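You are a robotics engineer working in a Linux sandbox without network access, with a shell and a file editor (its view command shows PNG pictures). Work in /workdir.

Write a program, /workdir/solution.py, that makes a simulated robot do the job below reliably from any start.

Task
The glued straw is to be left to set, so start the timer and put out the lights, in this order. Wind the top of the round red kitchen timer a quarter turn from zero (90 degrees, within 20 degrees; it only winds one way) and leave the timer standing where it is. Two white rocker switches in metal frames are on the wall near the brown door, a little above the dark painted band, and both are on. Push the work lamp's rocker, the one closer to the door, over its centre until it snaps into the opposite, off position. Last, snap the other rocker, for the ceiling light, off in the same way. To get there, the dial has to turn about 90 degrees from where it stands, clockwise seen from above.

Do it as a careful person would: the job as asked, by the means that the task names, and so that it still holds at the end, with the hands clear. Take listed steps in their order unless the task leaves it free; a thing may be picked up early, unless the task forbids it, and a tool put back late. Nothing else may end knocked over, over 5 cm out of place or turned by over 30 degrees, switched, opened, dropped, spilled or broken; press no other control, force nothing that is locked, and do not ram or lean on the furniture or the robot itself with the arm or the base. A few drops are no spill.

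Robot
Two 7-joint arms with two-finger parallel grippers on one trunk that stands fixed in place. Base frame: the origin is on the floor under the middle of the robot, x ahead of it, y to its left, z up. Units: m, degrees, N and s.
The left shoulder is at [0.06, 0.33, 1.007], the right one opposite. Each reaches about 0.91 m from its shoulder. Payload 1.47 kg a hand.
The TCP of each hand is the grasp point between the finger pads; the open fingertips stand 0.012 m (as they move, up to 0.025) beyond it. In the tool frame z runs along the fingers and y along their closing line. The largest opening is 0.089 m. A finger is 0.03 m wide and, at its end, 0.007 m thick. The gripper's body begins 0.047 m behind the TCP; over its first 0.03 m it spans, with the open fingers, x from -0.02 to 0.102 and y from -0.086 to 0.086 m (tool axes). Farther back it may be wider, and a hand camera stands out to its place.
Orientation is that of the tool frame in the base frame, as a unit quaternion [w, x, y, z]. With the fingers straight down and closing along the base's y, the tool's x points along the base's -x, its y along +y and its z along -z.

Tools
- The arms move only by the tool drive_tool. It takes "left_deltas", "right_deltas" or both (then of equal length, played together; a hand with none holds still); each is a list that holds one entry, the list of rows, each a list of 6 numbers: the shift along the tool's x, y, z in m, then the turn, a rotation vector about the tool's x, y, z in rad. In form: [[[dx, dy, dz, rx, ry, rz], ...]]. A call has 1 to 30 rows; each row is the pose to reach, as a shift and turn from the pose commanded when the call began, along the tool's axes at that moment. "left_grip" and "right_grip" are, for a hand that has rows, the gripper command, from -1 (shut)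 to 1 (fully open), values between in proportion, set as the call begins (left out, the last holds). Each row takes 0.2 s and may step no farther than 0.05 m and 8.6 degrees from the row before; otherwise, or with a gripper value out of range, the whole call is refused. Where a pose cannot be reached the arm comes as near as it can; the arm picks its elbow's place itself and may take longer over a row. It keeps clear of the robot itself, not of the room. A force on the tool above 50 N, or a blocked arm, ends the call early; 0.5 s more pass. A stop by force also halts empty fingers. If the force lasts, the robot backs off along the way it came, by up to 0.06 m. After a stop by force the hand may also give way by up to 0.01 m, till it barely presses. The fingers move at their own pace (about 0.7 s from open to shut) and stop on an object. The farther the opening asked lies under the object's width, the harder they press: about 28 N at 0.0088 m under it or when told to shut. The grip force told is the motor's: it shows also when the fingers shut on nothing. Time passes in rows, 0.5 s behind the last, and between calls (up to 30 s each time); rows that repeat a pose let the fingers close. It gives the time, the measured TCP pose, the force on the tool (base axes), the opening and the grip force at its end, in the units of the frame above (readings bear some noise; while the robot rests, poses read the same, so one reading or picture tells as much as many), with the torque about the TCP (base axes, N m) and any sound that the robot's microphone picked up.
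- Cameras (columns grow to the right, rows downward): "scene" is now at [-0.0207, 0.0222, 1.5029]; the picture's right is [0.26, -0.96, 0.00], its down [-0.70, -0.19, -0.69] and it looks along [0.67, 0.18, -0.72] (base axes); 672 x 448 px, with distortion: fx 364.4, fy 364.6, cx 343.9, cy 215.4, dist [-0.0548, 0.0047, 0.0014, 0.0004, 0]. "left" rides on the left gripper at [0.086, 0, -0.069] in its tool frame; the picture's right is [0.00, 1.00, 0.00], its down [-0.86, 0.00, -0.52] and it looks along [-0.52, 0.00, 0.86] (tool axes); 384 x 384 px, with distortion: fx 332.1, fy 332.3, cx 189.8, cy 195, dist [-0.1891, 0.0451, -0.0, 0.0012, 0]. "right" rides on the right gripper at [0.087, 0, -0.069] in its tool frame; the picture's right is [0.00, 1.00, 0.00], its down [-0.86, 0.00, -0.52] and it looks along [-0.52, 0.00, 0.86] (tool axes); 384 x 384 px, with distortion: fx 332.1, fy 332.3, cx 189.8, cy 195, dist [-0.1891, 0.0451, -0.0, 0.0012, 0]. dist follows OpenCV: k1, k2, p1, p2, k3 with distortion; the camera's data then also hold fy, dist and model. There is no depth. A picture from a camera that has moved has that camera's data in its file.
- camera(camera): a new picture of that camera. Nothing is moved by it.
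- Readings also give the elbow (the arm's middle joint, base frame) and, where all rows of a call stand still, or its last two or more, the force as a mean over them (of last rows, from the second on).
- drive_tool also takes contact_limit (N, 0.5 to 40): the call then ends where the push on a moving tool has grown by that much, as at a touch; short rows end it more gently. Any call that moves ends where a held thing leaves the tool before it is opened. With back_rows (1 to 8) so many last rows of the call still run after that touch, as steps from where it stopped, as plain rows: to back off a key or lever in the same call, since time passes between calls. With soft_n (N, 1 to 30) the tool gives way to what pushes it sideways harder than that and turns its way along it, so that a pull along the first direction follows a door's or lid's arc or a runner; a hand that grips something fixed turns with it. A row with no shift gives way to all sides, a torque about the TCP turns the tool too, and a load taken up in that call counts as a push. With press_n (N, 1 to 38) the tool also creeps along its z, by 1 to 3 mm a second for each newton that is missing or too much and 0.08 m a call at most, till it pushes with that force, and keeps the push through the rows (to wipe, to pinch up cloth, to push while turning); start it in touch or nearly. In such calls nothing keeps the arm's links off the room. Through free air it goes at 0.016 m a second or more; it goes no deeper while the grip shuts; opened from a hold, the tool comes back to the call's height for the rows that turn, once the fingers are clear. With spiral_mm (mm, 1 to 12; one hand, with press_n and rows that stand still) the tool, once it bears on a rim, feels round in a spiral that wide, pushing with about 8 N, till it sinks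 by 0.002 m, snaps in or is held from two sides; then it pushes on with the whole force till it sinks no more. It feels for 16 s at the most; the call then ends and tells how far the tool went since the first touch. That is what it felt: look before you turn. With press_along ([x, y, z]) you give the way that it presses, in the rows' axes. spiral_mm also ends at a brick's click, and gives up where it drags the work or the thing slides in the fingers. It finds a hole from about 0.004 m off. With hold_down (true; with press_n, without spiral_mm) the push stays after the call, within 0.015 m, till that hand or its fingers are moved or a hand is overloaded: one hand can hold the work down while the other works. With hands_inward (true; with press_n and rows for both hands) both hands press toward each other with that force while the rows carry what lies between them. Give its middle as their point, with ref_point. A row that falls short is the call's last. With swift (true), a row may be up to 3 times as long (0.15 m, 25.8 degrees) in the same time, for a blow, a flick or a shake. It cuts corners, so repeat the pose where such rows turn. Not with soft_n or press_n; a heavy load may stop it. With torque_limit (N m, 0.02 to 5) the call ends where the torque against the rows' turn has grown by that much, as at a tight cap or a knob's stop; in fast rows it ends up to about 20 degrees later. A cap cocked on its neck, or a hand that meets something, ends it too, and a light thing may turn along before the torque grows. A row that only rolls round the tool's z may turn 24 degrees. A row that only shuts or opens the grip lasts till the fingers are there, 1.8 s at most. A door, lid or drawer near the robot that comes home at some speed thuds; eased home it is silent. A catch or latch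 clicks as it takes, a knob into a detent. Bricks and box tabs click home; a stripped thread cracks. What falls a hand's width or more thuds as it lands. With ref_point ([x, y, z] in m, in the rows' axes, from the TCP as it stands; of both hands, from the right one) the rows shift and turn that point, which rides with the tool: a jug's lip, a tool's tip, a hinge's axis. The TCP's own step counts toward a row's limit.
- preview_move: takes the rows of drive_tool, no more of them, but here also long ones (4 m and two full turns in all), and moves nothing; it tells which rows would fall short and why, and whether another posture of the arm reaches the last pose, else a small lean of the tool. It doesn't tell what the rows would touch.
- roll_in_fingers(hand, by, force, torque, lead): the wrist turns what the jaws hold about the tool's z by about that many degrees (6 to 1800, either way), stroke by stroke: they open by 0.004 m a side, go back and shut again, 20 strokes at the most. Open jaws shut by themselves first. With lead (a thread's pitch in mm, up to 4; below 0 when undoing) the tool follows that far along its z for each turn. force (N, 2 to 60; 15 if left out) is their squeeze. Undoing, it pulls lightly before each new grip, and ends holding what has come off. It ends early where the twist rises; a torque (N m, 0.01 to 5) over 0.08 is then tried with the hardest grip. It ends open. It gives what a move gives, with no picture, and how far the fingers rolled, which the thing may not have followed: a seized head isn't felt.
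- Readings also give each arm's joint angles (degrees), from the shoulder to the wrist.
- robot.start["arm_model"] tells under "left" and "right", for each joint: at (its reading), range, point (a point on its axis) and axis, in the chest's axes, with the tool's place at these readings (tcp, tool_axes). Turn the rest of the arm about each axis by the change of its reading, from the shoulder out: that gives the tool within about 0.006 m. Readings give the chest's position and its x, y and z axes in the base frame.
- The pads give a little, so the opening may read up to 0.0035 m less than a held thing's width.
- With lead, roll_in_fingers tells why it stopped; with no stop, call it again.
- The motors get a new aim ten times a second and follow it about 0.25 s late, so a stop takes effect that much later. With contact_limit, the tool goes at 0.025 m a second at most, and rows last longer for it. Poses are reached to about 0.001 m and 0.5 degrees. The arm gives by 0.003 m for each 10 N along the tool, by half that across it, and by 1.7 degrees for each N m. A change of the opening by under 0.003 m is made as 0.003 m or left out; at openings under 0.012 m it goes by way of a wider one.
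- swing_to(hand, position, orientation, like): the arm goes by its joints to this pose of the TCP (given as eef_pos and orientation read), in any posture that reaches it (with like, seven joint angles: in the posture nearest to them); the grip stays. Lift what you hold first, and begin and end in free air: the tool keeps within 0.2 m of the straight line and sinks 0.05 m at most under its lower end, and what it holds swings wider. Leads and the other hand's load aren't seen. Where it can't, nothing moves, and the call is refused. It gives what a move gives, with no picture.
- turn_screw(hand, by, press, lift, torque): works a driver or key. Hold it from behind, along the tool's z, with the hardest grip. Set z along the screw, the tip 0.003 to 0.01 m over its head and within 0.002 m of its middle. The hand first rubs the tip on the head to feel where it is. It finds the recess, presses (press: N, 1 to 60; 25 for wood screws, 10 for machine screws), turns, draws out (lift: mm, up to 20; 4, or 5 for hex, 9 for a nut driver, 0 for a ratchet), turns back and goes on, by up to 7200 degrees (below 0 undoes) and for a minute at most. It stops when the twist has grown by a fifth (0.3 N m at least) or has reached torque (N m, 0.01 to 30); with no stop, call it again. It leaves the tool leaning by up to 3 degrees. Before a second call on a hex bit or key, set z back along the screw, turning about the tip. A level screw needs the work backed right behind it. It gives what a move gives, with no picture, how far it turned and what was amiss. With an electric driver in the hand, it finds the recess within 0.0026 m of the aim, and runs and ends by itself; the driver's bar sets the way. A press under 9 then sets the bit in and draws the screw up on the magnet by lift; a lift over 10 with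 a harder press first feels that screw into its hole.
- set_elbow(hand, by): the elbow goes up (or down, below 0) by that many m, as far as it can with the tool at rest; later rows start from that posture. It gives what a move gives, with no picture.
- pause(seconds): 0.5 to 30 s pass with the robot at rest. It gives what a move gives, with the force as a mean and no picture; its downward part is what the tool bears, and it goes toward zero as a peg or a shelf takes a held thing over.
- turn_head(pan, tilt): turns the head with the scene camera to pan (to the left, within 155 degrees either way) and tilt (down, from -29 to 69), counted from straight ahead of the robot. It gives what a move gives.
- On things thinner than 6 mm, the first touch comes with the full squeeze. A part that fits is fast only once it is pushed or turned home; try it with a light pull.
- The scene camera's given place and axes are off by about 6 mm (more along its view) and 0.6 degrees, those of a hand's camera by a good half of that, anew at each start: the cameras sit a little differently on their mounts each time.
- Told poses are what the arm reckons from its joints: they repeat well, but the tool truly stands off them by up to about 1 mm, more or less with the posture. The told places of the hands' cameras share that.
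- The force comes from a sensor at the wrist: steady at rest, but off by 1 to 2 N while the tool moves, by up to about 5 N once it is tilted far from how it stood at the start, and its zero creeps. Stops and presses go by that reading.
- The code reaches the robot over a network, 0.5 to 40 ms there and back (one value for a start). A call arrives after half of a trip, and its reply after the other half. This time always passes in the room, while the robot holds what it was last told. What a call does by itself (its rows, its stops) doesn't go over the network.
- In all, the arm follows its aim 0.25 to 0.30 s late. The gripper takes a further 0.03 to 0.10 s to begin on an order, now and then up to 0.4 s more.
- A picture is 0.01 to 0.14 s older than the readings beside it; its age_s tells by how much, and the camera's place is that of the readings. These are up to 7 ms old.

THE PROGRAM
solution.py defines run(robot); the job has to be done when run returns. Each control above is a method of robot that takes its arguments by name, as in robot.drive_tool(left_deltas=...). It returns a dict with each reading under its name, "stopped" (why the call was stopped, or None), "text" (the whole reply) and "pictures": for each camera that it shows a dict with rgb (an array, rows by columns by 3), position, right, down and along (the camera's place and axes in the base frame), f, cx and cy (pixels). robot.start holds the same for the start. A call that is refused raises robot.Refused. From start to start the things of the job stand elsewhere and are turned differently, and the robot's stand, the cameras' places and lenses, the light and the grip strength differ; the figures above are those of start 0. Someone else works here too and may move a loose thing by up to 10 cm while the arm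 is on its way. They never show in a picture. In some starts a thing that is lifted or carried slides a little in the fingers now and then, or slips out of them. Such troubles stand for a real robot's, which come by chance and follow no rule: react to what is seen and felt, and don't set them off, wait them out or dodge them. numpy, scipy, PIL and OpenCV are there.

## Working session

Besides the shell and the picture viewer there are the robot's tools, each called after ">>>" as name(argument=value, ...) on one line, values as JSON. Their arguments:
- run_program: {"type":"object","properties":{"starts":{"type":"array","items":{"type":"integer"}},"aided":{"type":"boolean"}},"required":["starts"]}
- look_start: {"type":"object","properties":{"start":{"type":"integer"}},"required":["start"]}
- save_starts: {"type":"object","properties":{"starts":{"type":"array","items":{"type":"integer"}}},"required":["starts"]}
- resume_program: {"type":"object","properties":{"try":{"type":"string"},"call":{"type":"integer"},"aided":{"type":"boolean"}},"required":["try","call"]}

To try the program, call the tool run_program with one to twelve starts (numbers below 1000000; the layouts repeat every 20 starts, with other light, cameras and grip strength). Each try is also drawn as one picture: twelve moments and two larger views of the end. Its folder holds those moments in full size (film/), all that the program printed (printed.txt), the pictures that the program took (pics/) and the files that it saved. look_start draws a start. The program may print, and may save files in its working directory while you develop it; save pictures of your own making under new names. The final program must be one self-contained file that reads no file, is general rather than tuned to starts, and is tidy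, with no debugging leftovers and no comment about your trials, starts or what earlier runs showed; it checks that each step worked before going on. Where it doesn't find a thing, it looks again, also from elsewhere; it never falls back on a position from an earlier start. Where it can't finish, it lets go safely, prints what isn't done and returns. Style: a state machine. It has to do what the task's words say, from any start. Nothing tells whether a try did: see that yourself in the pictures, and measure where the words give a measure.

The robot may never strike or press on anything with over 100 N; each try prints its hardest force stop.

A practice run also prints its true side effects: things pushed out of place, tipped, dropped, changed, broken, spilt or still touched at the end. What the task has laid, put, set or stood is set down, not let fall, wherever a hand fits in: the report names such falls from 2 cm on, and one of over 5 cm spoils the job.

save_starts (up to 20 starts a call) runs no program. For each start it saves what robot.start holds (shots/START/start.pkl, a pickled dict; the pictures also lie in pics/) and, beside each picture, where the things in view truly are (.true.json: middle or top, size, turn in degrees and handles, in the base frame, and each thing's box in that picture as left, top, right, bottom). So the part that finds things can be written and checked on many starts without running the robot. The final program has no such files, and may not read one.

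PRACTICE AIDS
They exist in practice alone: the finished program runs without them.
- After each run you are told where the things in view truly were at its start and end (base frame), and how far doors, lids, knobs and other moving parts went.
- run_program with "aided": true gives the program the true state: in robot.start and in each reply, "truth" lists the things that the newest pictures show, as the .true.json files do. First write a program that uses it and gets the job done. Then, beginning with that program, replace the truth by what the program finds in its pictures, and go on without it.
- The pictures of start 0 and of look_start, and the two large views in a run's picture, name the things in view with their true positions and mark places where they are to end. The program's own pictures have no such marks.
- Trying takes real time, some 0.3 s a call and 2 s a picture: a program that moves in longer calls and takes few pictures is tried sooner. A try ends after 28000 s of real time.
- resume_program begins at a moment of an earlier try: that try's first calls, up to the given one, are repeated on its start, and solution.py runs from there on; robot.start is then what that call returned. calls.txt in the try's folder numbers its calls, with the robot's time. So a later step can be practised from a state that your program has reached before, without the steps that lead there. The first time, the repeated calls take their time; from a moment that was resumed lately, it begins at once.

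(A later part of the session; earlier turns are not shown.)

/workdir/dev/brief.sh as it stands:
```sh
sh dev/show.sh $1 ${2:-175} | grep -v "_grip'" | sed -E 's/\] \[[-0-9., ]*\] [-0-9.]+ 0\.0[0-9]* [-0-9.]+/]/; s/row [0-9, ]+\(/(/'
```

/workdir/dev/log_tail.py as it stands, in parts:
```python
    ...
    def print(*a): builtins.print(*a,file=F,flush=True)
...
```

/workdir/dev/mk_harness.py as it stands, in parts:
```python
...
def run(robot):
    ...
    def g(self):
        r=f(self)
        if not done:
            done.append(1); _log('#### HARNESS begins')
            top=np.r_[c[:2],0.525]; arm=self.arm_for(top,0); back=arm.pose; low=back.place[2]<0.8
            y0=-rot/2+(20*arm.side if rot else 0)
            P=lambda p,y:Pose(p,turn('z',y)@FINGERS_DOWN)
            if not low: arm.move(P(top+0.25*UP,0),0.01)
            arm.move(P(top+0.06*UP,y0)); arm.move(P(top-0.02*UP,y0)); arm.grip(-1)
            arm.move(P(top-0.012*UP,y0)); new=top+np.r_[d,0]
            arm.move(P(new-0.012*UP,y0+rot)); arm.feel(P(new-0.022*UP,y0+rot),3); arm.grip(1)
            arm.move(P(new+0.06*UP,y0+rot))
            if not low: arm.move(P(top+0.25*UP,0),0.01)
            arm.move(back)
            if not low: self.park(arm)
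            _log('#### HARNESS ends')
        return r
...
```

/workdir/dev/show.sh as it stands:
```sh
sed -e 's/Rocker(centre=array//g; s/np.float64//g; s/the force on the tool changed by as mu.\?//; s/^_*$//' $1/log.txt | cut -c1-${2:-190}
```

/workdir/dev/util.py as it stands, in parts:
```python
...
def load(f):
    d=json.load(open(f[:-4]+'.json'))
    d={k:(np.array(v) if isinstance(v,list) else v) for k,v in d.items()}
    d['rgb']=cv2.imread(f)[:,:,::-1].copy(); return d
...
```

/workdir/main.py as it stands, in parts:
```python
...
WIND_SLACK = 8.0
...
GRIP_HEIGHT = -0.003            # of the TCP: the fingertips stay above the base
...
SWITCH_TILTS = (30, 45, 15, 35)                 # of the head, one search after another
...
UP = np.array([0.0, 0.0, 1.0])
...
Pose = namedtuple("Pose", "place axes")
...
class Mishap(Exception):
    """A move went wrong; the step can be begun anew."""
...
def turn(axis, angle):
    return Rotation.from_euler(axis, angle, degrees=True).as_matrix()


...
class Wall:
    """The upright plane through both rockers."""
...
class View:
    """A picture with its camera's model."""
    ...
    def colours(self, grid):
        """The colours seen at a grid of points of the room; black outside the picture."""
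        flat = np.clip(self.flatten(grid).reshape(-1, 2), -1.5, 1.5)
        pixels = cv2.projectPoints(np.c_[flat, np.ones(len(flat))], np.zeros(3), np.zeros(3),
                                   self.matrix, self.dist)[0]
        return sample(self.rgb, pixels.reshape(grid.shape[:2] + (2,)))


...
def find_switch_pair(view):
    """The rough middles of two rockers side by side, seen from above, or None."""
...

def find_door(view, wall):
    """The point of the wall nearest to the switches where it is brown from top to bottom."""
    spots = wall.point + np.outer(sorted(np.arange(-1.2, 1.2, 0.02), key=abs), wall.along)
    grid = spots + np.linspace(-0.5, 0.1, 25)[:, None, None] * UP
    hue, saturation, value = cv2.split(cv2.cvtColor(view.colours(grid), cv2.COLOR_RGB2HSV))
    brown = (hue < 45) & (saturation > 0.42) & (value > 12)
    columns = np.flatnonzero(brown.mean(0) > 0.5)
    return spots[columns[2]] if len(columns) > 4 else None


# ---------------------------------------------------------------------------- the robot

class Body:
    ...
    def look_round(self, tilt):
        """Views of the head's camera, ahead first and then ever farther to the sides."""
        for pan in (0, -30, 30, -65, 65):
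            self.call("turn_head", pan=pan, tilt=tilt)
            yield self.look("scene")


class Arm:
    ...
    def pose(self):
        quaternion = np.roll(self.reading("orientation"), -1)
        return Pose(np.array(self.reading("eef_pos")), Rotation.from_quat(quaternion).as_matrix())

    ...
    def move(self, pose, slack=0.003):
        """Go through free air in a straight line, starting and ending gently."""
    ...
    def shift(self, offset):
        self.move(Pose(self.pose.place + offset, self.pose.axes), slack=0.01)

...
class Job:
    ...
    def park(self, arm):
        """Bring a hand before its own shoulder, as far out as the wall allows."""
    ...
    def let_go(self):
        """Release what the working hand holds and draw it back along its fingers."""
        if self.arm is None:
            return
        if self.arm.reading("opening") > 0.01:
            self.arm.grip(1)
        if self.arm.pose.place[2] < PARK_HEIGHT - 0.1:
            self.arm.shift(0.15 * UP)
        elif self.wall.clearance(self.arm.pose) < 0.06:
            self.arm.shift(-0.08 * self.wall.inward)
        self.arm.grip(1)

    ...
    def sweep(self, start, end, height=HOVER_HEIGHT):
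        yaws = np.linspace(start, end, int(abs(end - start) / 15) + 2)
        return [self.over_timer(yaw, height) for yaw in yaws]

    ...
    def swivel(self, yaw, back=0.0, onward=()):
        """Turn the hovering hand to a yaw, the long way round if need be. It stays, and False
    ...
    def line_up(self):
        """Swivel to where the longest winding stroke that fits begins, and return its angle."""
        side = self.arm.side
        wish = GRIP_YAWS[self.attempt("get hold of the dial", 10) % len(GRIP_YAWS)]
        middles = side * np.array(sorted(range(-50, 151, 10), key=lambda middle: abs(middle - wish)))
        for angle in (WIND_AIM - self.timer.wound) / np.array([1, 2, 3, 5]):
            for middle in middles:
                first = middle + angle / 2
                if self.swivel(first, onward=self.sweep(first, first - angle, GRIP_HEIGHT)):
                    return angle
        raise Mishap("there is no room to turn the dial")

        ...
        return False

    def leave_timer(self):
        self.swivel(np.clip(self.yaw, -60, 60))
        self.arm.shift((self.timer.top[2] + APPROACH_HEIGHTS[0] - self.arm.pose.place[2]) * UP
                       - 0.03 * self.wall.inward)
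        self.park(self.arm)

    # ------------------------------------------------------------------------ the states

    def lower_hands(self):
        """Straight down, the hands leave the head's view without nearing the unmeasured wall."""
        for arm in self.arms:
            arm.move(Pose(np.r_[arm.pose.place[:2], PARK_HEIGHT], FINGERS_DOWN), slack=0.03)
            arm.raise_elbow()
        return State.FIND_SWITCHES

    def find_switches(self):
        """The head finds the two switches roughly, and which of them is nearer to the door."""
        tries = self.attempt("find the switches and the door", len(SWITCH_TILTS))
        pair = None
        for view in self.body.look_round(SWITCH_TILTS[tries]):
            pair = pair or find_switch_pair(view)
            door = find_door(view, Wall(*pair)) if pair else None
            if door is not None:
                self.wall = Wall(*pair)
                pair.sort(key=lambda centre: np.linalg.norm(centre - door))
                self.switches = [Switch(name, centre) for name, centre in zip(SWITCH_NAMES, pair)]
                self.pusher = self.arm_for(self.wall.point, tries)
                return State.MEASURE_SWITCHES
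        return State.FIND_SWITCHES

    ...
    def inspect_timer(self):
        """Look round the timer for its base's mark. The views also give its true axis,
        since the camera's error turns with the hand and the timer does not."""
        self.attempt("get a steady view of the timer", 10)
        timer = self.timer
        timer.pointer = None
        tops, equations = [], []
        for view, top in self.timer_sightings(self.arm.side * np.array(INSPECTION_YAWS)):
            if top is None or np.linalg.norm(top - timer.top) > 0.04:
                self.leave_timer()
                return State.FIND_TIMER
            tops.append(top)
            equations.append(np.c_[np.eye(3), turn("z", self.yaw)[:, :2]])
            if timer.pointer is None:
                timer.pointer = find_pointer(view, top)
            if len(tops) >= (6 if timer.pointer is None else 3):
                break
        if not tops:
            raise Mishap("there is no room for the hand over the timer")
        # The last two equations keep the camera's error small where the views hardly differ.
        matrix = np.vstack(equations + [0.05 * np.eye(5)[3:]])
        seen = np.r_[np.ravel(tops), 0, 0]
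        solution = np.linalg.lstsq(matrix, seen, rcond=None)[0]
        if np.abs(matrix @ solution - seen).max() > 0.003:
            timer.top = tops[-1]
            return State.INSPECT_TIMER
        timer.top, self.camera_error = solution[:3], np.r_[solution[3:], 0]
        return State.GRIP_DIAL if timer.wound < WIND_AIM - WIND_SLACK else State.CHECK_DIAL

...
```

>>> run_program(starts=[0,1,4,6,5,8,3], aided=true)

```text
start 0: the program ran to its end; ended at 142 s after 97 calls; force stops 0; side effects: timer was pushed out of place; picture: runs/010_start0/film.png
truly, at the start (base frame, m): dial middle [0.44, 0.067, 0.511], turned to 0.0 degrees (shut 0.0, open 355.0); work lamp switch rocker middle [0.636, -0.05, 1.143], turned to 7.0 degrees (shut -7.0, open 7.0); ceiling light switch rocker middle [0.636, 0.1, 1.143], turned to 7.0 degrees (shut -7.0, open 7.0)
truly, at the end (base frame, m): dial middle [0.41, 0.157, 0.511], turned to 89.2 degrees (shut 0.0, open 355.0); work lamp switch rocker middle [0.636, -0.05, 1.143], turned to -7.0 degrees (shut -7.0, open 7.0); ceiling light switch rocker middle [0.636, 0.1, 1.143], turned to -7.0 degrees (shut -7.0, open 7.0)
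truly, parts that move: dial turns from 0 (shut) to 355 (open) degrees: 0 at the start, 0 to 94.7 on the way, 89.2 at the end; work lamp switch rocker turns from -7 (shut) to 7 (open) degrees: 7 at the start, -7 to 7 on the way, -7 at the end; ceiling light switch rocker turns from -7 (shut) to 7 (open) degrees: 7 at the start, -7 to 7 on the way, -7 at the end
The timer is wound by 96 degrees.
The work lamp is off.
The ceiling light is off.
The job is done.

start 1: the program ran to its end; ended at 148 s after 104 calls; force stops 0; side effects: timer was pushed out of place; picture: runs/010_start1/film.png
truly, at the start (base frame, m): dial middle [0.44, -0.037, 0.511], turned to 0.0 degrees (shut 0.0, open 355.0); work lamp switch rocker middle [0.636, -0.05, 1.143], turned to 7.0 degrees (shut -7.0, open 7.0); ceiling light switch rocker middle [0.635, 0.1, 1.143], turned to 7.0 degrees (shut -7.0, open 7.0)
truly, at the end (base frame, m): dial middle [0.44, -0.126, 0.511], turned to 89.3 degrees (shut 0.0, open 355.0); work lamp switch rocker middle [0.636, -0.05, 1.143], turned to -7.0 degrees (shut -7.0, open 7.0); ceiling light switch rocker middle [0.635, 0.1, 1.143], turned to -7.0 degrees (shut -7.0, open 7.0)
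truly, parts that move: dial turns from 0 (shut) to 355 (open) degrees: 0 at the start, 0 to 94.6 on the way, 89.3 at the end; work lamp switch rocker turns from -7 (shut) to 7 (open) degrees: 7 at the start, -7 to 7 on the way, -7 at the end; ceiling light switch rocker turns from -7 (shut) to 7 (open) degrees: 7 at the start, -7 to 7 on the way, -7 at the end
The timer is wound by 94 degrees.
The work lamp is off.
The ceiling light is off.
The job is done.

start 4: the program ran to its end; ended at 84 s after 67 calls; force stops 0; side effects: none; picture: runs/010_start4/film.png
truly, at the start (base frame, m): dial middle [0.44, 0.111, 0.511], turned to 0.0 degrees (shut 0.0, open 355.0); work lamp switch rocker middle [0.636, -0.1, 1.143], turned to 7.0 degrees (shut -7.0, open 7.0); ceiling light switch rocker middle [0.636, 0.05, 1.143], turned to 7.0 degrees (shut -7.0, open 7.0)
truly, at the end (base frame, m): dial middle [0.441, 0.137, 0.511], turned to 0.0 degrees (shut 0.0, open 355.0); work lamp switch rocker middle [0.636, -0.1, 1.143], turned to 7.0 degrees (shut -7.0, open 7.0); ceiling light switch rocker middle [0.636, 0.05, 1.143], turned to 7.0 degrees (shut -7.0, open 7.0); kitchen timer middle [0.441, 0.137, 0.48], turned 90.0 degrees; oak stool middle [0.44, 0.111, 0.231], turned 90.0 degrees
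truly, parts that move: dial turns from 0 (shut) to 355 (open) degrees: 0 at the start, 0 to 0 on the way, 0 at the end; work lamp switch rocker turns from -7 (shut) to 7 (open) degrees: 7 at the start, 7 to 7 on the way, 7 at the end; ceiling light switch rocker turns from -7 (shut) to 7 (open) degrees: 7 at the start, 7 to 7 on the way, 7 at the end
In INSPECT_TIMER: the left arm does not reach [0.468 0.106 0.583].
In RECOVER: the left arm does not reach [0.445 0.131 0.736].
In RECOVER: the left arm does not reach [0.445 0.132 0.763].
In RECOVER: the left arm does not reach [0.444 0.132 0.783].
In RECOVER: the left arm does not reach [0.445 0.133 0.804].
In RECOVER: could not get past a mishap in 4 tries.
In GIVE_UP: the left arm does not reach [0.445 0.134 0.831].
Not done: winding the timer a quarter turn, switching off the work lamp, switching off the ceiling light.

start 6: the program ran to its end; ended at 197 s after 126 calls; force stops 0; side effects: timer was pushed out of place; picture: runs/010_start6/film.png
truly, at the start (base frame, m): dial middle [0.44, 0.084, 0.511], turned to 0.0 degrees (shut 0.0, open 355.0); work lamp switch rocker middle [0.636, -0.05, 1.143], turned to 7.0 degrees (shut -7.0, open 7.0); ceiling light switch rocker middle [0.636, 0.1, 1.143], turned to 7.0 degrees (shut -7.0, open 7.0)
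truly, at the end (base frame, m): dial middle [0.473, 0.033, 0.511], turned to 85.9 degrees (shut 0.0, open 355.0); work lamp switch rocker middle [0.636, -0.05, 1.143], turned to -7.0 degrees (shut -7.0, open 7.0); ceiling light switch rocker middle [0.636, 0.1, 1.143], turned to -7.0 degrees (shut -7.0, open 7.0)
truly, parts that move: dial turns from 0 (shut) to 355 (open) degrees: 0 at the start, 0 to 92.1 on the way, 85.9 at the end; work lamp switch rocker turns from -7 (shut) to 7 (open) degrees: 7 at the start, -7 to 7 on the way, -7 at the end; ceiling light switch rocker turns from -7 (shut) to 7 (open) degrees: 7 at the start, -7 to 7 on the way, -7 at the end
The timer is wound by 92 degrees.
The work lamp is off.
The ceiling light is off.
The job is done.

start 5: the program ran to its end; ended at 167 s after 110 calls; force stops 0; side effects: timer was pushed out of place; picture: runs/010_start5/film.png
truly, at the start (base frame, m): dial middle [0.431, -0.02, 0.511], turned to 0.0 degrees (shut 0.0, open 355.0); work lamp switch rocker middle [0.586, -0.1, 1.143], turned to 7.0 degrees (shut -7.0, open 7.0); ceiling light switch rocker middle [0.586, 0.05, 1.143], turned to 7.0 degrees (shut -7.0, open 7.0)
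truly, at the end (base frame, m): dial middle [0.524, -0.014, 0.511], turned to 90.1 degrees (shut 0.0, open 355.0); work lamp switch rocker middle [0.586, -0.1, 1.143], turned to -7.0 degrees (shut -7.0, open 7.0); ceiling light switch rocker middle [0.586, 0.05, 1.143], turned to -7.0 degrees (shut -7.0, open 7.0)
truly, parts that move: dial turns from 0 (shut) to 355 (open) degrees: 0 at the start, 0 to 95.7 on the way, 90.1 at the end; work lamp switch rocker turns from -7 (shut) to 7 (open) degrees: 7 at the start, -7 to 7 on the way, -7 at the end; ceiling light switch rocker turns from -7 (shut) to 7 (open) degrees: 7 at the start, -7 to 7 on the way, -7 at the end
The timer is wound by 95 degrees.
The work lamp is off.
The ceiling light is off.
The job is done.

start 8: the program ran to its end; ended at 144 s after 96 calls; force stops 0; side effects: timer was pushed out of place; picture: runs/010_start8/film.png
truly, at the start (base frame, m): dial middle [0.44, 0.081, 0.511], turned to 0.0 degrees (shut 0.0, open 355.0); work lamp switch rocker middle [0.636, -0.05, 1.143], turned to 7.0 degrees (shut -7.0, open 7.0); ceiling light switch rocker middle [0.636, 0.1, 1.143], turned to 7.0 degrees (shut -7.0, open 7.0)
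truly, at the end (base frame, m): dial middle [0.542, 0.079, 0.511], turned to 89.0 degrees (shut 0.0, open 355.0); work lamp switch rocker middle [0.636, -0.05, 1.143], turned to -7.0 degrees (shut -7.0, open 7.0); ceiling light switch rocker middle [0.636, 0.1, 1.143], turned to -7.0 degrees (shut -7.0, open 7.0)
truly, parts that move: dial turns from 0 (shut) to 355 (open) degrees: 0 at the start, 0 to 94.5 on the way, 89 at the end; work lamp switch rocker turns from -7 (shut) to 7 (open) degrees: 7 at the start, -7 to 7 on the way, -7 at the end; ceiling light switch rocker turns from -7 (shut) to 7 (open) degrees: 7 at the start, -7 to 7 on the way, -7 at the end
The timer is wound by 94 degrees.
The work lamp is off.
The ceiling light is off.
The job is done.

start 3: the program ran to its end; ended at 150 s after 97 calls; force stops 0; side effects: timer was pushed out of place; picture: runs/010_start3/film.png
truly, at the start (base frame, m): dial middle [0.44, -0.122, 0.511], turned to 0.0 degrees (shut 0.0, open 355.0); work lamp switch rocker middle [0.636, -0.15, 1.143], turned to 7.0 degrees (shut -7.0, open 7.0); ceiling light switch rocker middle [0.636, 0.0, 1.143], turned to 7.0 degrees (shut -7.0, open 7.0)
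truly, at the end (base frame, m): dial middle [0.36, -0.123, 0.511], turned to 89.9 degrees (shut 0.0, open 355.0); work lamp switch rocker middle [0.636, -0.15, 1.143], turned to -7.0 degrees (shut -7.0, open 7.0); ceiling light switch rocker middle [0.636, 0.0, 1.143], turned to -7.0 degrees (shut -7.0, open 7.0)
truly, parts that move: dial turns from 0 (shut) to 355 (open) degrees: 0 at the start, 0 to 94.8 on the way, 89.9 at the end; work lamp switch rocker turns from -7 (shut) to 7 (open) degrees: 7 at the start, -7 to 7 on the way, -7 at the end; ceiling light switch rocker turns from -7 (shut) to 7 (open) degrees: 7 at the start, -7 to 7 on the way, -7 at the end
The timer is wound by 96 degrees.
The work lamp is off.
The ceiling light is off.
The job is done.
```

```bash
cd /workdir && sh dev/brief.sh runs/010_start4 330 | sed 's/hand out of reach, approached as far as the arm can//' | awk '/HARNESS ends/{f=1} f' | cut -c1-170 | head -36; echo; echo ---- 5; sh dev/brief.sh runs/010_start5 200 | awk '/HARNESS ends/{f=1} /FACE_ROCKER/{f=0} f' | cut -c1-130 | head -70
```

```text
---- 5
#### HARNESS ends
== APPROACH_TIMER 46.6
   r 15  [0.4727, -0.0203, 0.7782] [39, 25, -2, 118, 2, 37, -144]   50.1
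     locate_timer [ 0.5125 -0.0236  0.5312]
   r 7  [0.4797, -0.0243, 0.6415] [52, 45, -14, 122, -9, 3, -127]   52.1
     locate_timer [ 0.5103 -0.0227  0.532 ]
== INSPECT_TIMER 52.1
   r 4  [0.4803, -0.0217, 0.5869] [51, 55, -13, 117, -10, -2, -126]   53.5
     locate_timer [ 0.5101 -0.0221  0.5315]
     find_pointer None
   r 8  [0.4848, -0.0385, 0.5868] [36, 54, -6, 119, -30, -9, -146]   55.7
     locate_timer [ 0.5126 -0.025   0.5319]
     find_pointer None
   r 14  [0.4841, -0.0072, 0.587] [62, 58, -20, 109, 8, 12, -107]   59.1
     locate_timer [ 0.5094 -0.0187  0.5313]
     find_pointer None
   r 11  [0.4803, -0.03, 0.5872] [46, 54, -11, 120, -16, -7, -138]   61.9
     locate_timer [ 0.5112 -0.0237  0.5314]
     find_pointer None
   r 8  [0.4817, -0.0154, 0.5873] [57, 56, -16, 114, 2, 5, -119]   64.3
     locate_timer [ 0.5092 -0.0202  0.5314]
     find_pointer None
== GRIP_DIAL 64.3
   r 10  [0.5164, -0.0184, 0.5857] [37, 56, -5, 111, -21, -3, -148]   66.9
   r 30 {'contact_limit': 3.0} [0.5168, -0.0189, 0.5525] [37, 62, -5, 107, -22, -4, -147] stopped in (right hand):  72.8
   r 4  [0.5163, -0.0188, 0.5863] [36, 56, -4, 111, -22, -3, -147]   74.1
   r 20 {'contact_limit': 4.0} [0.5168, -0.0187, 0.5256] [37, 67, -6, 104, -23, -6, -145]   80.3
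     locate_timer [ 0.5128 -0.0236  0.5301]
== WIND_DIAL 82.2
   r 19 {'press_n': 15.0, 'press_along': [0.260170974353847, -0.0037794330850372537, 0.9655551667249916]} [0.5195, -0.0167, 0.5254
       TRUE dial [0.52, -0.017, 0.511] 48.1
       TRUE kitchen timer [0.52, -0.017, 0.48] 91.0
     locate_timer [ 0.5129 -0.0172  0.5305]
     scale_shift -0.11021172966609072
   r 5  [0.5171, -0.0184, 0.5783] [53, 60, -16, 106, -1, 10, -110]   90.0
   r 3  [0.5186, -0.0161, 0.5859] [53, 59, -16, 106, -1, 11, -110]   91.1
== CHECK_DIAL 91.1
== GRIP_DIAL 91.1
   r 11  [0.5195, -0.0161, 0.5873] [35, 56, -4, 110, -26, -1, -144]   93.9
   r 30 {'contact_limit': 3.0} [0.5191, -0.016, 0.5527] [36, 63, -5, 106, -26, -3, -143] stopped in (right hand):  99.7
       TRUE dial [0.52, -0.017, 0.511] 46.8
   r 4  [0.5189, -0.0161, 0.5866] [34, 57, -4, 110, -28, -2, -143]   101.1
   r 20 {'contact_limit': 4.0} [0.5195, -0.0175, 0.5257] [36, 68, -5, 102, -28, -5, -141]   107.2
     locate_timer [ 0.5156 -0.0217  0.5302]
       TRUE dial [0.52, -0.016, 0.511] 46.1
== WIND_DIAL 108.6
   r 19 {'press_n': 15.0, 'press_along': [0.25470165938567846, 0.0026045648847485073, 0.9670161740880774]} [0.5231, -0.014, 0.5253
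       TRUE dial [0.524, -0.015, 0.511] 95.7
       TRUE kitchen timer [0.524, -0.014, 0.48] 93.0
       TRUE dial [0.524, -0.014, 0.511] 95.3
     locate_timer [ 0.5173 -0.0148  0.5303]
     scale_shift 0.23188048692870034
   r 5  [0.5194, -0.0166, 0.5765] [51, 60, -14, 104, -6, 11, -106]   116.4
   r 3  [0.5222, -0.0136, 0.5869] [52, 59, -15, 105, -6, 12, -106]   117.5
== CHECK_DIAL 117.5
     locate_timer [ 0.5168 -0.0149  0.5312]
       TRUE dial [0.524, -0.014, 0.511] 94.3
     locate_timer [ 0.5169 -0.0149  0.5311]
     scale_shift 0.7770700096639498
The timer is wound by 95 degrees.
   r 9  [0.4926, -0.0142, 0.7813] [60, 27, -21, 120, -9, 29, -107]   127.5
   r 15  [0.341, -0.3305, 0.9295] [38, -44, -34, 154, -25, 66, -158]   131.1
   set_elbow [26, -40, -24, 155, -17, 63, -165] [0.3412, -0.3304, 0.9294] None 132.1
```

```bash
cd /workdir && sh dev/brief.sh runs/010_start4 380 | sed 's/hand out of reach, approached as far as the arm can//' | awk '/FIND_TIMER/{f=1} f' | cut -c1-190 | grep -v 'find_pointer\|locate_timer'| head -34
```

```text
== FIND_TIMER 23.1
== APPROACH_TIMER 24.4
   set_elbow [16, -38, -14, 156, -10, 62, -171] [0.3384, -0.3283, 0.9285] None 25.2
   l 13  [0.4756, 0.1175, 0.7566] [41, 22, -14, 129, 10, 31, -160]   28.4
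       TRUE kitchen timer [0.44, 0.111, 0.48] 90.0
       TRUE oak stool [0.44, 0.111, 0.231] 90.0
   l 7  [0.4493, 0.1043, 0.6357] [34, 39, -3, 129, 9, 12, -158]   30.3
== INSPECT_TIMER 30.3
   l 5  [0.4087, 0.1055, 0.5823] [35, 47, -1, 131, 9, 2, -154]   31.9
   l 14  [0.4227, 0.0795, 0.5828] [46, 49, -6, 124, 35, 8, -113]   35.3
   l 14  [0.4534, 0.079, 0.5827] [56, 54, -18, 116, 53, 18, -66]   38.6
   l 14  [0.4679, 0.1055, 0.5831] [62, 57, -27, 115, 65, 24, -16]   42.0
#### HARNESS begins
   l 30  [0.4454, 0.1102, 0.5842] [75, 62, -38, 118, 80, 34, 120]   48.6
   l 9  [0.4395, 0.1107, 0.5852] [78, 63, -40, 119, 82, 35, 156]   50.9
   l 5  [0.4402, 0.1111, 0.505] [72, 75, -33, 108, 90, 32, 152]   52.5
   l 3  [0.4408, 0.1115, 0.5131] [72, 73, -34, 110, 90, 32, 151]   55.3
       TRUE dial [0.44, 0.112, 0.519] 0.0
       TRUE kitchen timer [0.44, 0.112, 0.488] 90.0
   l 3  [0.4393, 0.1346, 0.513] [71, 73, -34, 112, 92, 32, 148]   56.5
       TRUE dial [0.439, 0.135, 0.519] 0.0
       TRUE kitchen timer [0.439, 0.135, 0.488] 90.0
   l 5 {'contact_limit': 3} [0.441, 0.1365, 0.5052] [71, 74, -34, 110, 93, 32, 147] stopped in (left hand): h  58.2
       TRUE dial [0.441, 0.137, 0.511] 0.0
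       TRUE kitchen timer [0.441, 0.137, 0.48] 90.0
   l 5  [0.4397, 0.1365, 0.5852] [75, 61, -39, 121, 84, 34, 151]   61.1
   l 30  [0.4444, 0.132, 0.5846] [80, 66, -45, 120, 88, 40, 176]  ['left : (row 9: joint 7 at its end (1 is at the shoulder); short by 0.002 m and 8.0 degrees)'] 63.5
   l 30  [0.4448, 0.1308, 0.5859] [83, 68, -47, 120, 91, 43, 175]  ['left : (row 3: joint 7 at its end (1 is at the shoulder); short by 0.001 m and 3.0 degrees)'] 64.6
   l 30  [0.4448, 0.1308, 0.5859] [82, 68, -46, 120, 90, 42, 175]  ['left : (row 3: joint 7 at its end (1 is at the shoulder); short by 0.001 m and 3.0 degrees)'] 65.8
In INSPECT_TIMER: the left arm does not reach [0.468 0.106 0.583].
== RECOVER 65.8
   l 8  [0.4445, 0.1307, 0.5933] [83, 66, -47, 121, 89, 42, 176]  ['left : (row 2: joint 7 at its end (1 is at the shoulder); short by 0.021 m and 0.0 degrees)'] 67.6
   l 7  [0.4446, 0.1319, 0.599] [84, 66, -49, 122, 90, 43, 175]  ['left : (row 1: joint 7 at its end (1 is at the shoulder); short by 0.004 m and 0.0 degrees)'] 68.6
   l 7  [0.4446, 0.132, 0.6126] [87, 67, -52, 123, 90, 47, 176]  ['left : (row 2: joint 7 at its end (1 is at the shoulder); short by 0.021 m and 0.0 degrees)'] 69.5
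```

```bash
cd /workdir && cat > /tmp/p.py <<'E'
s=open('main.py').read()
def rep(a,b,n=1):
    global s
    assert s.count(a)==n,(a,s.count(a))
    s=s.replace(a,b)
a=s.index('    def leave_timer(self):'); b=s.index('    # ------------------------------------------------------------------------ the states')
s=s[:a]+'''    def leave_timer(self):
        """Rise off the timer, turn the hand back the way it came, and park it."""
        arm = self.arm
        arm.shift(0.12 * UP)
        while abs(self.yaw) > 60:
            step = -np.sign(self.yaw) * min(abs(self.yaw) - 45, 140)
            arm.move(Pose(arm.pose.place, turn("z", step) @ arm.pose.axes), slack=0.01)
            self.yaw += step
        arm.shift(0.08 * UP - 0.03 * self.wall.inward)
        self.park(arm)

'''+s[b:]
rep('''            self.arm.shift(0.15 * UP)
''','''            self.leave_timer()
''')
rep('''                first = middle + angle / 2
                if self.swivel(first, onward=self.sweep(first, first - angle, GRIP_HEIGHT)):
''','''                first, last = middle + angle / 2, middle - angle / 2 - WIND_SLACK
                if self.swivel(first, onward=self.sweep(first, last, GRIP_HEIGHT)):
''')
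open('main.py','w').write(s)
E
python /tmp/p.py
python - <<'E'
import re
s=open('/workdir/dev/mk_harness.py').read()
s=s.replace("            if not low: arm.move(P(top+0.25*UP,0),0.01)\n            arm.move(P(top+0.06*UP,y0));","            if low and when!='approach_timer': self.swivel(0); back=arm.pose\n            if not low: arm.move(P(top+0.25*UP,0),0.01)\n            arm.move(P(top+0.06*UP,y0));")
s=s.replace("        if not done:\n","        if not done and d is None:\n            done.append(1); raise Mishap('HARNESS mishap')\n        if not done:\n")
open('/workdir/dev/mk_harness.py','w').write(s)
E
python dev/mk_harness.py "{4:('inspect_timer',(0,0.025),0),9:('inspect_timer',(0.012,0.008),0),0:('inspect_timer',None,0),1:('grip_dial',None,0),7:('wind_dial',None,0),15:('push_rocker',None,0),13:('find_timer',(0.03,0.095),-100)}"
cat > dev/t3.py <<'E'
import sys; sys.path[:0]=['.','dev']
import main as M, util, glob, numpy as np, cv2
for r in sorted(glob.glob('runs/00[5-9]_*')+glob.glob('runs/01[1-9]_*')):
    f=sorted(glob.glob(r+'/pics/*scene.png'))[1]
    v=M.View(util.load(f)); p=M.find_switch_pair(v)
    if p is None: print(r,'nopair'); continue
    w=M.Wall(*p); off=np.arange(-1.2,1.2,0.02)
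    grid=w.point+np.outer(off,w.along)+np.linspace(-0.5,0.1,25)[:,None,None]*M.UP
    h,s,val=cv2.split(cv2.cvtColor(v.colours(grid),cv2.COLOR_RGB2HSV))
    m=np.median(np.where((h<45)&(val>12),s,0),0)
    d=np.argsort(m*(off<0))[-5]
    print(r[5:],'door %.2f hue %.0f val %.0f other %.2f'%(m[d],np.median(h[:,d]),np.median(val[:,d]),np.sort(m[off>-0.15])[-3]),end=' | ')
E
python dev/t3.py | sed 's/_start/ /g; s/door //g; s/hue //g; s/val //g; s/other //g'
```

```text
005 21 0.83 26 57 0.21 | 005 22 0.80 26 56 0.22 | 005 23 0.87 25 52 0.42 | 005 24 0.77 26 71 0.29 | 005 27 0.75 30 56 0.11 | 005 31 0.82 26 58 0.37 | 005 33 0.28 31 31 0.24 | 005 35 0.74 25 61 0.25 | 005 36 0.81 28 59 0.29 | 005 37 0.80 25 59 0.32 | 006 33 0.24 27 34 0.23 | 006 39 0.80 24 62 0.18 | 006 42 0.79 27 61 0.21 | 006 45 0.80 25 59 0.31 | 006 48 0.84 25 65 0.35 | 006 55 0.80 27 46 0.20 | 007 33 0.24 27 34 0.23 | 007 53 0.77 27 55 0.26 | 007 55 0.80 28 46 0.19 | 007 59 0.84 25 60 0.23 | 008 33 0.24 31 33 0.24 | 008 55 0.80 28 46 0.19 | 008 75 0.00 186 35 0.00 | 009 100 0.79 25 66 0.30 | 009 101 0.84 24 60 0.31 | 009 102 0.83 26 63 0.40 | 009 103 0.84 24 65 0.42 | 009 104 0.80 25 63 0.34 | 009 105 0.79 27 56 0.40 | 009 106 0.81 25 64 0.31 | 009 107 0.84 28 59 0.37 | 009 108 0.81 26 61 0.24 | 009 109 0.82 25 56 0.30 | 009 110 0.81 26 61 0.24 | 009 111 0.79 28 56 0.28 | 
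```

>>> run_program(starts=[4,9,0,1,7,15,13], aided=true)

```text
start 4: the program ran to its end; ended at 179 s after 118 calls; force stops 0; side effects: none; picture: runs/011_start4/film.png
truly, at the start (base frame, m): dial middle [0.44, 0.111, 0.511], turned to 0.0 degrees (shut 0.0, open 355.0); work lamp switch rocker middle [0.636, -0.1, 1.143], turned to 7.0 degrees (shut -7.0, open 7.0); ceiling light switch rocker middle [0.636, 0.05, 1.143], turned to 7.0 degrees (shut -7.0, open 7.0)
truly, at the end (base frame, m): dial middle [0.44, 0.136, 0.511], turned to 88.5 degrees (shut 0.0, open 355.0); work lamp switch rocker middle [0.636, -0.1, 1.143], turned to -7.0 degrees (shut -7.0, open 7.0); ceiling light switch rocker middle [0.636, 0.05, 1.143], turned to -7.0 degrees (shut -7.0, open 7.0)
truly, parts that move: dial turns from 0 (shut) to 355 (open) degrees: 0 at the start, 0 to 94.5 on the way, 88.5 at the end; work lamp switch rocker turns from -7 (shut) to 7 (open) degrees: 7 at the start, -7 to 7 on the way, -7 at the end; ceiling light switch rocker turns from -7 (shut) to 7 (open) degrees: 7 at the start, -7 to 7 on the way, -7 at the end
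The timer is wound by 94 degrees.
The work lamp is off.
The ceiling light is off.
The job is done.

start 9: the program ran to its end; ended at 183 s after 118 calls; force stops 0; side effects: none; picture: runs/011_start9/film.png
truly, at the start (base frame, m): dial middle [0.44, 0.068, 0.511], turned to 0.0 degrees (shut 0.0, open 355.0); work lamp switch rocker middle [0.636, -0.1, 1.143], turned to 7.0 degrees (shut -7.0, open 7.0); ceiling light switch rocker middle [0.636, 0.05, 1.143], turned to 7.0 degrees (shut -7.0, open 7.0)
truly, at the end (base frame, m): dial middle [0.453, 0.076, 0.511], turned to 86.4 degrees (shut 0.0, open 355.0); work lamp switch rocker middle [0.636, -0.1, 1.143], turned to -7.0 degrees (shut -7.0, open 7.0); ceiling light switch rocker middle [0.636, 0.05, 1.143], turned to -7.0 degrees (shut -7.0, open 7.0)
truly, parts that move: dial turns from 0 (shut) to 355 (open) degrees: 0 at the start, 0 to 92.7 on the way, 86.4 at the end; work lamp switch rocker turns from -7 (shut) to 7 (open) degrees: 7 at the start, -7 to 7 on the way, -7 at the end; ceiling light switch rocker turns from -7 (shut) to 7 (open) degrees: 7 at the start, -7 to 7 on the way, -7 at the end
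The timer is wound by 92 degrees.
The work lamp is off.
The ceiling light is off.
The job is done.

start 0: the program ran to its end; ended at 161 s after 114 calls; force stops 0; side effects: none; picture: runs/011_start0/film.png
truly, at the start (base frame, m): dial middle [0.44, 0.067, 0.511], turned to 0.0 degrees (shut 0.0, open 355.0); work lamp switch rocker middle [0.636, -0.05, 1.143], turned to 7.0 degrees (shut -7.0, open 7.0); ceiling light switch rocker middle [0.636, 0.1, 1.143], turned to 7.0 degrees (shut -7.0, open 7.0)
truly, at the end (base frame, m): dial middle [0.442, 0.069, 0.511], turned to 88.9 degrees (shut 0.0, open 355.0); work lamp switch rocker middle [0.636, -0.05, 1.143], turned to -7.0 degrees (shut -7.0, open 7.0); ceiling light switch rocker middle [0.636, 0.1, 1.143], turned to -7.0 degrees (shut -7.0, open 7.0)
truly, parts that move: dial turns from 0 (shut) to 355 (open) degrees: 0 at the start, 0 to 94.5 on the way, 88.9 at the end; work lamp switch rocker turns from -7 (shut) to 7 (open) degrees: 7 at the start, -7 to 7 on the way, -7 at the end; ceiling light switch rocker turns from -7 (shut) to 7 (open) degrees: 7 at the start, -7 to 7 on the way, -7 at the end
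In INSPECT_TIMER: HARNESS mishap.
The timer is wound by 94 degrees.
The work lamp is off.
The ceiling light is off.
The job is done.

start 1: the program ran to its end; ended at 180 s after 120 calls; force stops 0; side effects: none; picture: runs/011_start1/film.png
truly, at the start (base frame, m): dial middle [0.44, -0.037, 0.511], turned to 0.0 degrees (shut 0.0, open 355.0); work lamp switch rocker middle [0.636, -0.05, 1.143], turned to 7.0 degrees (shut -7.0, open 7.0); ceiling light switch rocker middle [0.635, 0.1, 1.143], turned to 7.0 degrees (shut -7.0, open 7.0)
truly, at the end (base frame, m): dial middle [0.442, -0.039, 0.511], turned to 88.8 degrees (shut 0.0, open 355.0); work lamp switch rocker middle [0.636, -0.05, 1.143], turned to -7.0 degrees (shut -7.0, open 7.0); ceiling light switch rocker middle [0.635, 0.1, 1.143], turned to -7.0 degrees (shut -7.0, open 7.0)
truly, parts that move: dial turns from 0 (shut) to 355 (open) degrees: 0 at the start, 0 to 94.9 on the way, 88.8 at the end; work lamp switch rocker turns from -7 (shut) to 7 (open) degrees: 7 at the start, -7 to 7 on the way, -7 at the end; ceiling light switch rocker turns from -7 (shut) to 7 (open) degrees: 7 at the start, -7 to 7 on the way, -7 at the end
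In GRIP_DIAL: HARNESS mishap.
The timer is wound by 95 degrees.
The work lamp is off.
The ceiling light is off.
The job is done.

start 7: the program ran to its end; ended at 164 s after 111 calls; force stops 0; side effects: none; picture: runs/011_start7/film.png
truly, at the start (base frame, m): dial middle [0.44, -0.2, 0.511], turned to 0.0 degrees (shut 0.0, open 355.0); work lamp switch rocker middle [0.636, -0.1, 1.143], turned to 7.0 degrees (shut -7.0, open 7.0); ceiling light switch rocker middle [0.635, 0.05, 1.143], turned to 7.0 degrees (shut -7.0, open 7.0)
truly, at the end (base frame, m): dial middle [0.44, -0.199, 0.511], turned to 85.5 degrees (shut 0.0, open 355.0); work lamp switch rocker middle [0.636, -0.1, 1.143], turned to -7.0 degrees (shut -7.0, open 7.0); ceiling light switch rocker middle [0.635, 0.05, 1.143], turned to -7.0 degrees (shut -7.0, open 7.0)
truly, parts that move: dial turns from 0 (shut) to 355 (open) degrees: 0 at the start, 0 to 94.6 on the way, 85.5 at the end; work lamp switch rocker turns from -7 (shut) to 7 (open) degrees: 7 at the start, -7 to 7 on the way, -7 at the end; ceiling light switch rocker turns from -7 (shut) to 7 (open) degrees: 7 at the start, -7 to 7 on the way, -7 at the end
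In WIND_DIAL: HARNESS mishap.
The timer is wound by 95 degrees.
The work lamp is off.
The ceiling light is off.
The job is done.

start 15: the program ran to its end; ended at 142 s after 102 calls; force stops 0; side effects: none; picture: runs/011_start15/film.png
truly, at the start (base frame, m): dial middle [0.441, 0.097, 0.511], turned to 0.0 degrees (shut 0.0, open 355.0); work lamp switch rocker middle [0.591, -0.167, 1.143], turned to 7.0 degrees (shut -7.0, open 7.0); ceiling light switch rocker middle [0.697, -0.061, 1.143], turned to 7.0 degrees (shut -7.0, open 7.0)
truly, at the end (base frame, m): dial middle [0.442, 0.096, 0.511], turned to 86.6 degrees (shut 0.0, open 355.0); work lamp switch rocker middle [0.591, -0.167, 1.143], turned to -7.0 degrees (shut -7.0, open 7.0); ceiling light switch rocker middle [0.697, -0.061, 1.143], turned to -7.0 degrees (shut -7.0, open 7.0)
truly, parts that move: dial turns from 0 (shut) to 355 (open) degrees: 0 at the start, 0 to 94.7 on the way, 86.6 at the end; work lamp switch rocker turns from -7 (shut) to 7 (open) degrees: 7 at the start, -7 to 7 on the way, -7 at the end; ceiling light switch rocker turns from -7 (shut) to 7 (open) degrees: 7 at the start, -7 to 7 on the way, -7 at the end
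The timer is wound by 94 degrees.
In PUSH_ROCKER: HARNESS mishap.
The work lamp is off.
The ceiling light is off.
The job is done.

start 13: the program ran to its end; ended at 152 s after 101 calls; force stops 0; side effects: timer was pushed out of place; picture: runs/011_start13/film.png
truly, at the start (base frame, m): dial middle [0.441, 0.097, 0.511], turned to 0.0 degrees (shut 0.0, open 355.0); work lamp switch rocker middle [0.661, -0.237, 1.143], turned to 7.0 degrees (shut -7.0, open 7.0); ceiling light switch rocker middle [0.768, -0.131, 1.143], turned to 7.0 degrees (shut -7.0, open 7.0)
truly, at the end (base frame, m): dial middle [0.469, 0.196, 0.511], turned to 89.5 degrees (shut 0.0, open 355.0); work lamp switch rocker middle [0.661, -0.237, 1.143], turned to -7.0 degrees (shut -7.0, open 7.0); ceiling light switch rocker middle [0.768, -0.131, 1.143], turned to -7.0 degrees (shut -7.0, open 7.0)
truly, parts that move: dial turns from 0 (shut) to 355 (open) degrees: 0 at the start, 0 to 94.8 on the way, 89.5 at the end; work lamp switch rocker turns from -7 (shut) to 7 (open) degrees: 7 at the start, -7 to 7 on the way, -7 at the end; ceiling light switch rocker turns from -7 (shut) to 7 (open) degrees: 7 at the start, -7 to 7 on the way, -7 at the end
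The timer is wound by 94 degrees.
The work lamp is off.
The ceiling light is off.
The job is done.
```

```bash
cd /workdir && cat > /tmp/p.py <<'E'
s=open('main.py').read()
a=s.index('def find_door(view, wall):'); b=s.index('# ---------------------------------------------------------------------------- the robot')
s=s[:a]+'''def find_door(view, wall, white):
    """The point of the wall nearest to the switches where it is brown above and below them.
    The colour that white things have in the picture takes out the camera's cast."""
    spots = wall.point + np.outer(sorted(np.arange(-1.2, 1.2, 0.02), key=abs), wall.along)
    grid = spots + np.linspace(-0.3, 0.2, 25)[:, None, None] * UP
    hue, saturation, value = cv2.split(cv2.cvtColor(view.colours(grid) / white, cv2.COLOR_RGB2HSV))
    brown = (hue < 45) & (saturation > 0.5) & (value > 0.08)
    columns = np.flatnonzero(brown.mean(0) > 0.4)
    return spots[columns[2]] if len(columns) > 4 else None


'''+s[b:]
a='''        pair = None
        for view in self.body.look_round(SWITCH_TILTS[tries]):
            pair = pair or find_switch_pair(view)
            door = find_door(view, Wall(*pair)) if pair else None
'''
assert a in s
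s=s.replace(a,'''        pair = white = None
        for view in self.body.look_round(SWITCH_TILTS[tries]):
            if pair is None:
                pair = find_switch_pair(view)
                if pair is None:
                    continue
                white = view.colours(np.array([pair])).mean((0, 1))
            door = find_door(view, Wall(*pair), white)
''')
open('main.py','w').write(s)
E
python /tmp/p.py
cat > dev/t3.py <<'E'
import sys; sys.path[:0]=['.','dev']
import main as M, util, glob, numpy as np, cv2
rows=[]
for r in sorted(sum((glob.glob(p) for p in sys.argv[1:]),[])):
    fs=sorted(glob.glob(r+'/pics/*scene.png'))[1:]
    v=M.View(util.load(fs[0])); p=M.find_switch_pair(v)
    if p is None: print(r,'nopair'); continue
    white=v.colours(np.array([p])).mean((0,1))
    w=M.Wall(*p); off=np.arange(-1.2,1.2,0.02)
    grid=w.point+np.outer(off,w.along)+np.linspace(-0.3,0.2,25)[:,None,None]*M.UP
    im=v.colours(grid)/white
    h,s,val=cv2.split(cv2.cvtColor(im,cv2.COLOR_RGB2HSV))
    b=((h<45)&(s>0.5)&(val>0.08)); m=b.mean(0)
    q=np.quantile(np.where((h<45)&(val>0.08),s,0),0.6,axis=0)
    d=M.find_door(v,w,white)
    print(r.split('start')[1],None if d is None else '%.2f'%((d-w.point)@w.along),(m[off<0]>0.4).sum(),'%.2f %.2f'%(m[off>-0.15].max(),q[off>-0.15].max()),end=' | ')
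    rows.append(np.hstack([np.clip(im[::-1,::-1,::-1]*200,0,255),np.dstack([b[::-1,::-1]*255]*3)]))
while len(rows)%3: rows.append(rows[0]*0)
cv2.imwrite('/tmp/m.png',cv2.resize(np.vstack([np.hstack(rows[k:k+3]) for k in range(0,len(rows),3)]).astype(np.uint8),None,fx=1.6,fy=1.6))
E
python dev/t3.py 'runs/00[5689]_*' 'runs/007_start53' 'runs/011_start1[35]'
```

```text
21 -0.42 26 0.08 0.14 | 22 -0.42 27 0.08 0.11 | 23 -0.42 18 0.28 0.32 | 24 -0.42 24 0.20 0.16 | 27 -0.42 26 0.04 0.04 | 31 -0.42 21 0.20 0.35 | 33 -0.40 5 0.00 0.17 | 35 -0.42 5 0.00 0.18 | 36 -0.42 15 0.08 0.20 | 37 -0.42 22 0.24 0.37 | 33 None 4 0.00 0.15 | 39 -0.42 29 0.00 0.11 | 42 -0.42 19 0.04 0.12 | 45 -0.42 14 0.12 0.28 | 48 -0.42 28 0.20 0.38 | 55 -0.40 9 0.00 0.16 | 53 -0.42 6 0.04 0.19 | 33 -0.40 5 0.04 0.17 | 55 -0.42 8 0.00 0.15 | 75 None 3 0.00 0.11 | 100 -0.42 16 0.12 0.26 | 101 -0.42 24 0.08 0.22 | 102 -0.42 28 0.08 0.31 | 103 -0.42 21 0.04 0.21 | 104 -0.42 22 0.16 0.20 | 105 -0.42 19 0.12 0.27 | 106 -0.42 16 0.12 0.32 | 107 -0.40 24 0.08 0.25 | 108 -0.42 25 0.08 0.31 | 109 -0.42 18 0.08 0.20 | 110 -0.42 26 0.12 0.21 | 111 -0.42 21 0.08 0.18 | 13 None 4 0.08 0.23 | 15 None 2 0.00 0.18 | 
```

View /tmp/m.png

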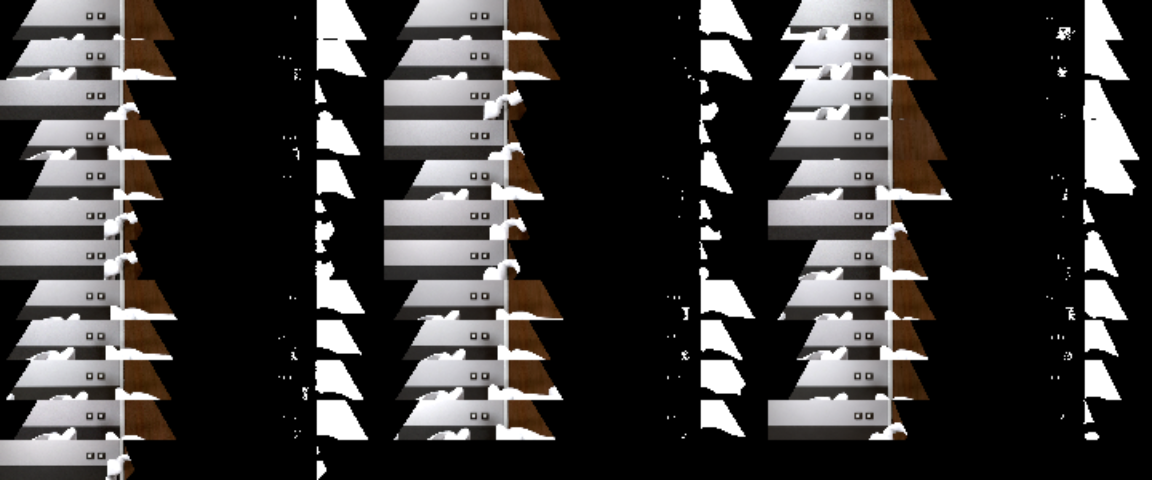

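```bash
cd /workdir && python - <<'E'
s=open('main.py').read()
a='''    hue, saturation, value = cv2.split(cv2.cvtColor(view.colours(grid) / white, cv2.COLOR_RGB2HSV))
'''
assert a in s
s=s.replace(a,'''    colours = cv2.medianBlur(view.colours(grid) / white, 5)
    hue, saturation, value = cv2.split(cv2.cvtColor(colours, cv2.COLOR_RGB2HSV))
''')
open('main.py','w').write(s)
E
sed -i 's|im=v.colours(grid)/white|im=cv2.medianBlur(v.colours(grid)/white,5)|' dev/t3.py; python dev/t3.py 'runs/00[5689]_*' 'runs/007_start53' 'runs/011_start1[35]'; cat main.py dev/log_tail.py > solution.py
```

```text
21 -0.44 26 0.00 0.05 | 22 -0.42 28 0.00 0.04 | 23 -0.44 18 0.32 0.13 | 24 -0.44 24 0.00 0.06 | 27 -0.44 26 0.00 0.07 | 31 -0.44 21 0.16 0.09 | 33 None 5 0.00 0.15 | 35 -0.44 8 0.00 0.13 | 36 -0.44 15 0.00 0.04 | 37 -0.44 22 0.00 0.13 | 33 None 5 0.00 0.13 | 39 -0.44 29 0.00 0.03 | 42 -0.44 19 0.00 0.05 | 45 -0.44 14 0.00 0.09 | 48 -0.44 28 0.04 0.19 | 55 -0.44 10 0.00 0.06 | 53 -0.42 6 0.00 0.17 | 33 None 5 0.00 0.15 | 55 -0.42 10 0.00 0.09 | 75 None 4 0.00 0.07 | 100 -0.44 16 0.00 0.13 | 101 -0.44 24 0.00 0.09 | 102 -0.44 28 0.00 0.11 | 103 -0.44 21 0.00 0.12 | 104 -0.44 22 0.04 0.06 | 105 -0.44 19 0.00 0.14 | 106 -0.44 16 0.00 0.13 | 107 -0.42 24 0.00 0.09 | 108 -0.44 25 0.00 0.04 | 109 -0.44 18 0.00 0.08 | 110 -0.44 26 0.00 0.11 | 111 -0.44 21 0.00 0.08 | 13 None 4 0.00 0.15 | 15 None 3 0.00 0.17 | 
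```

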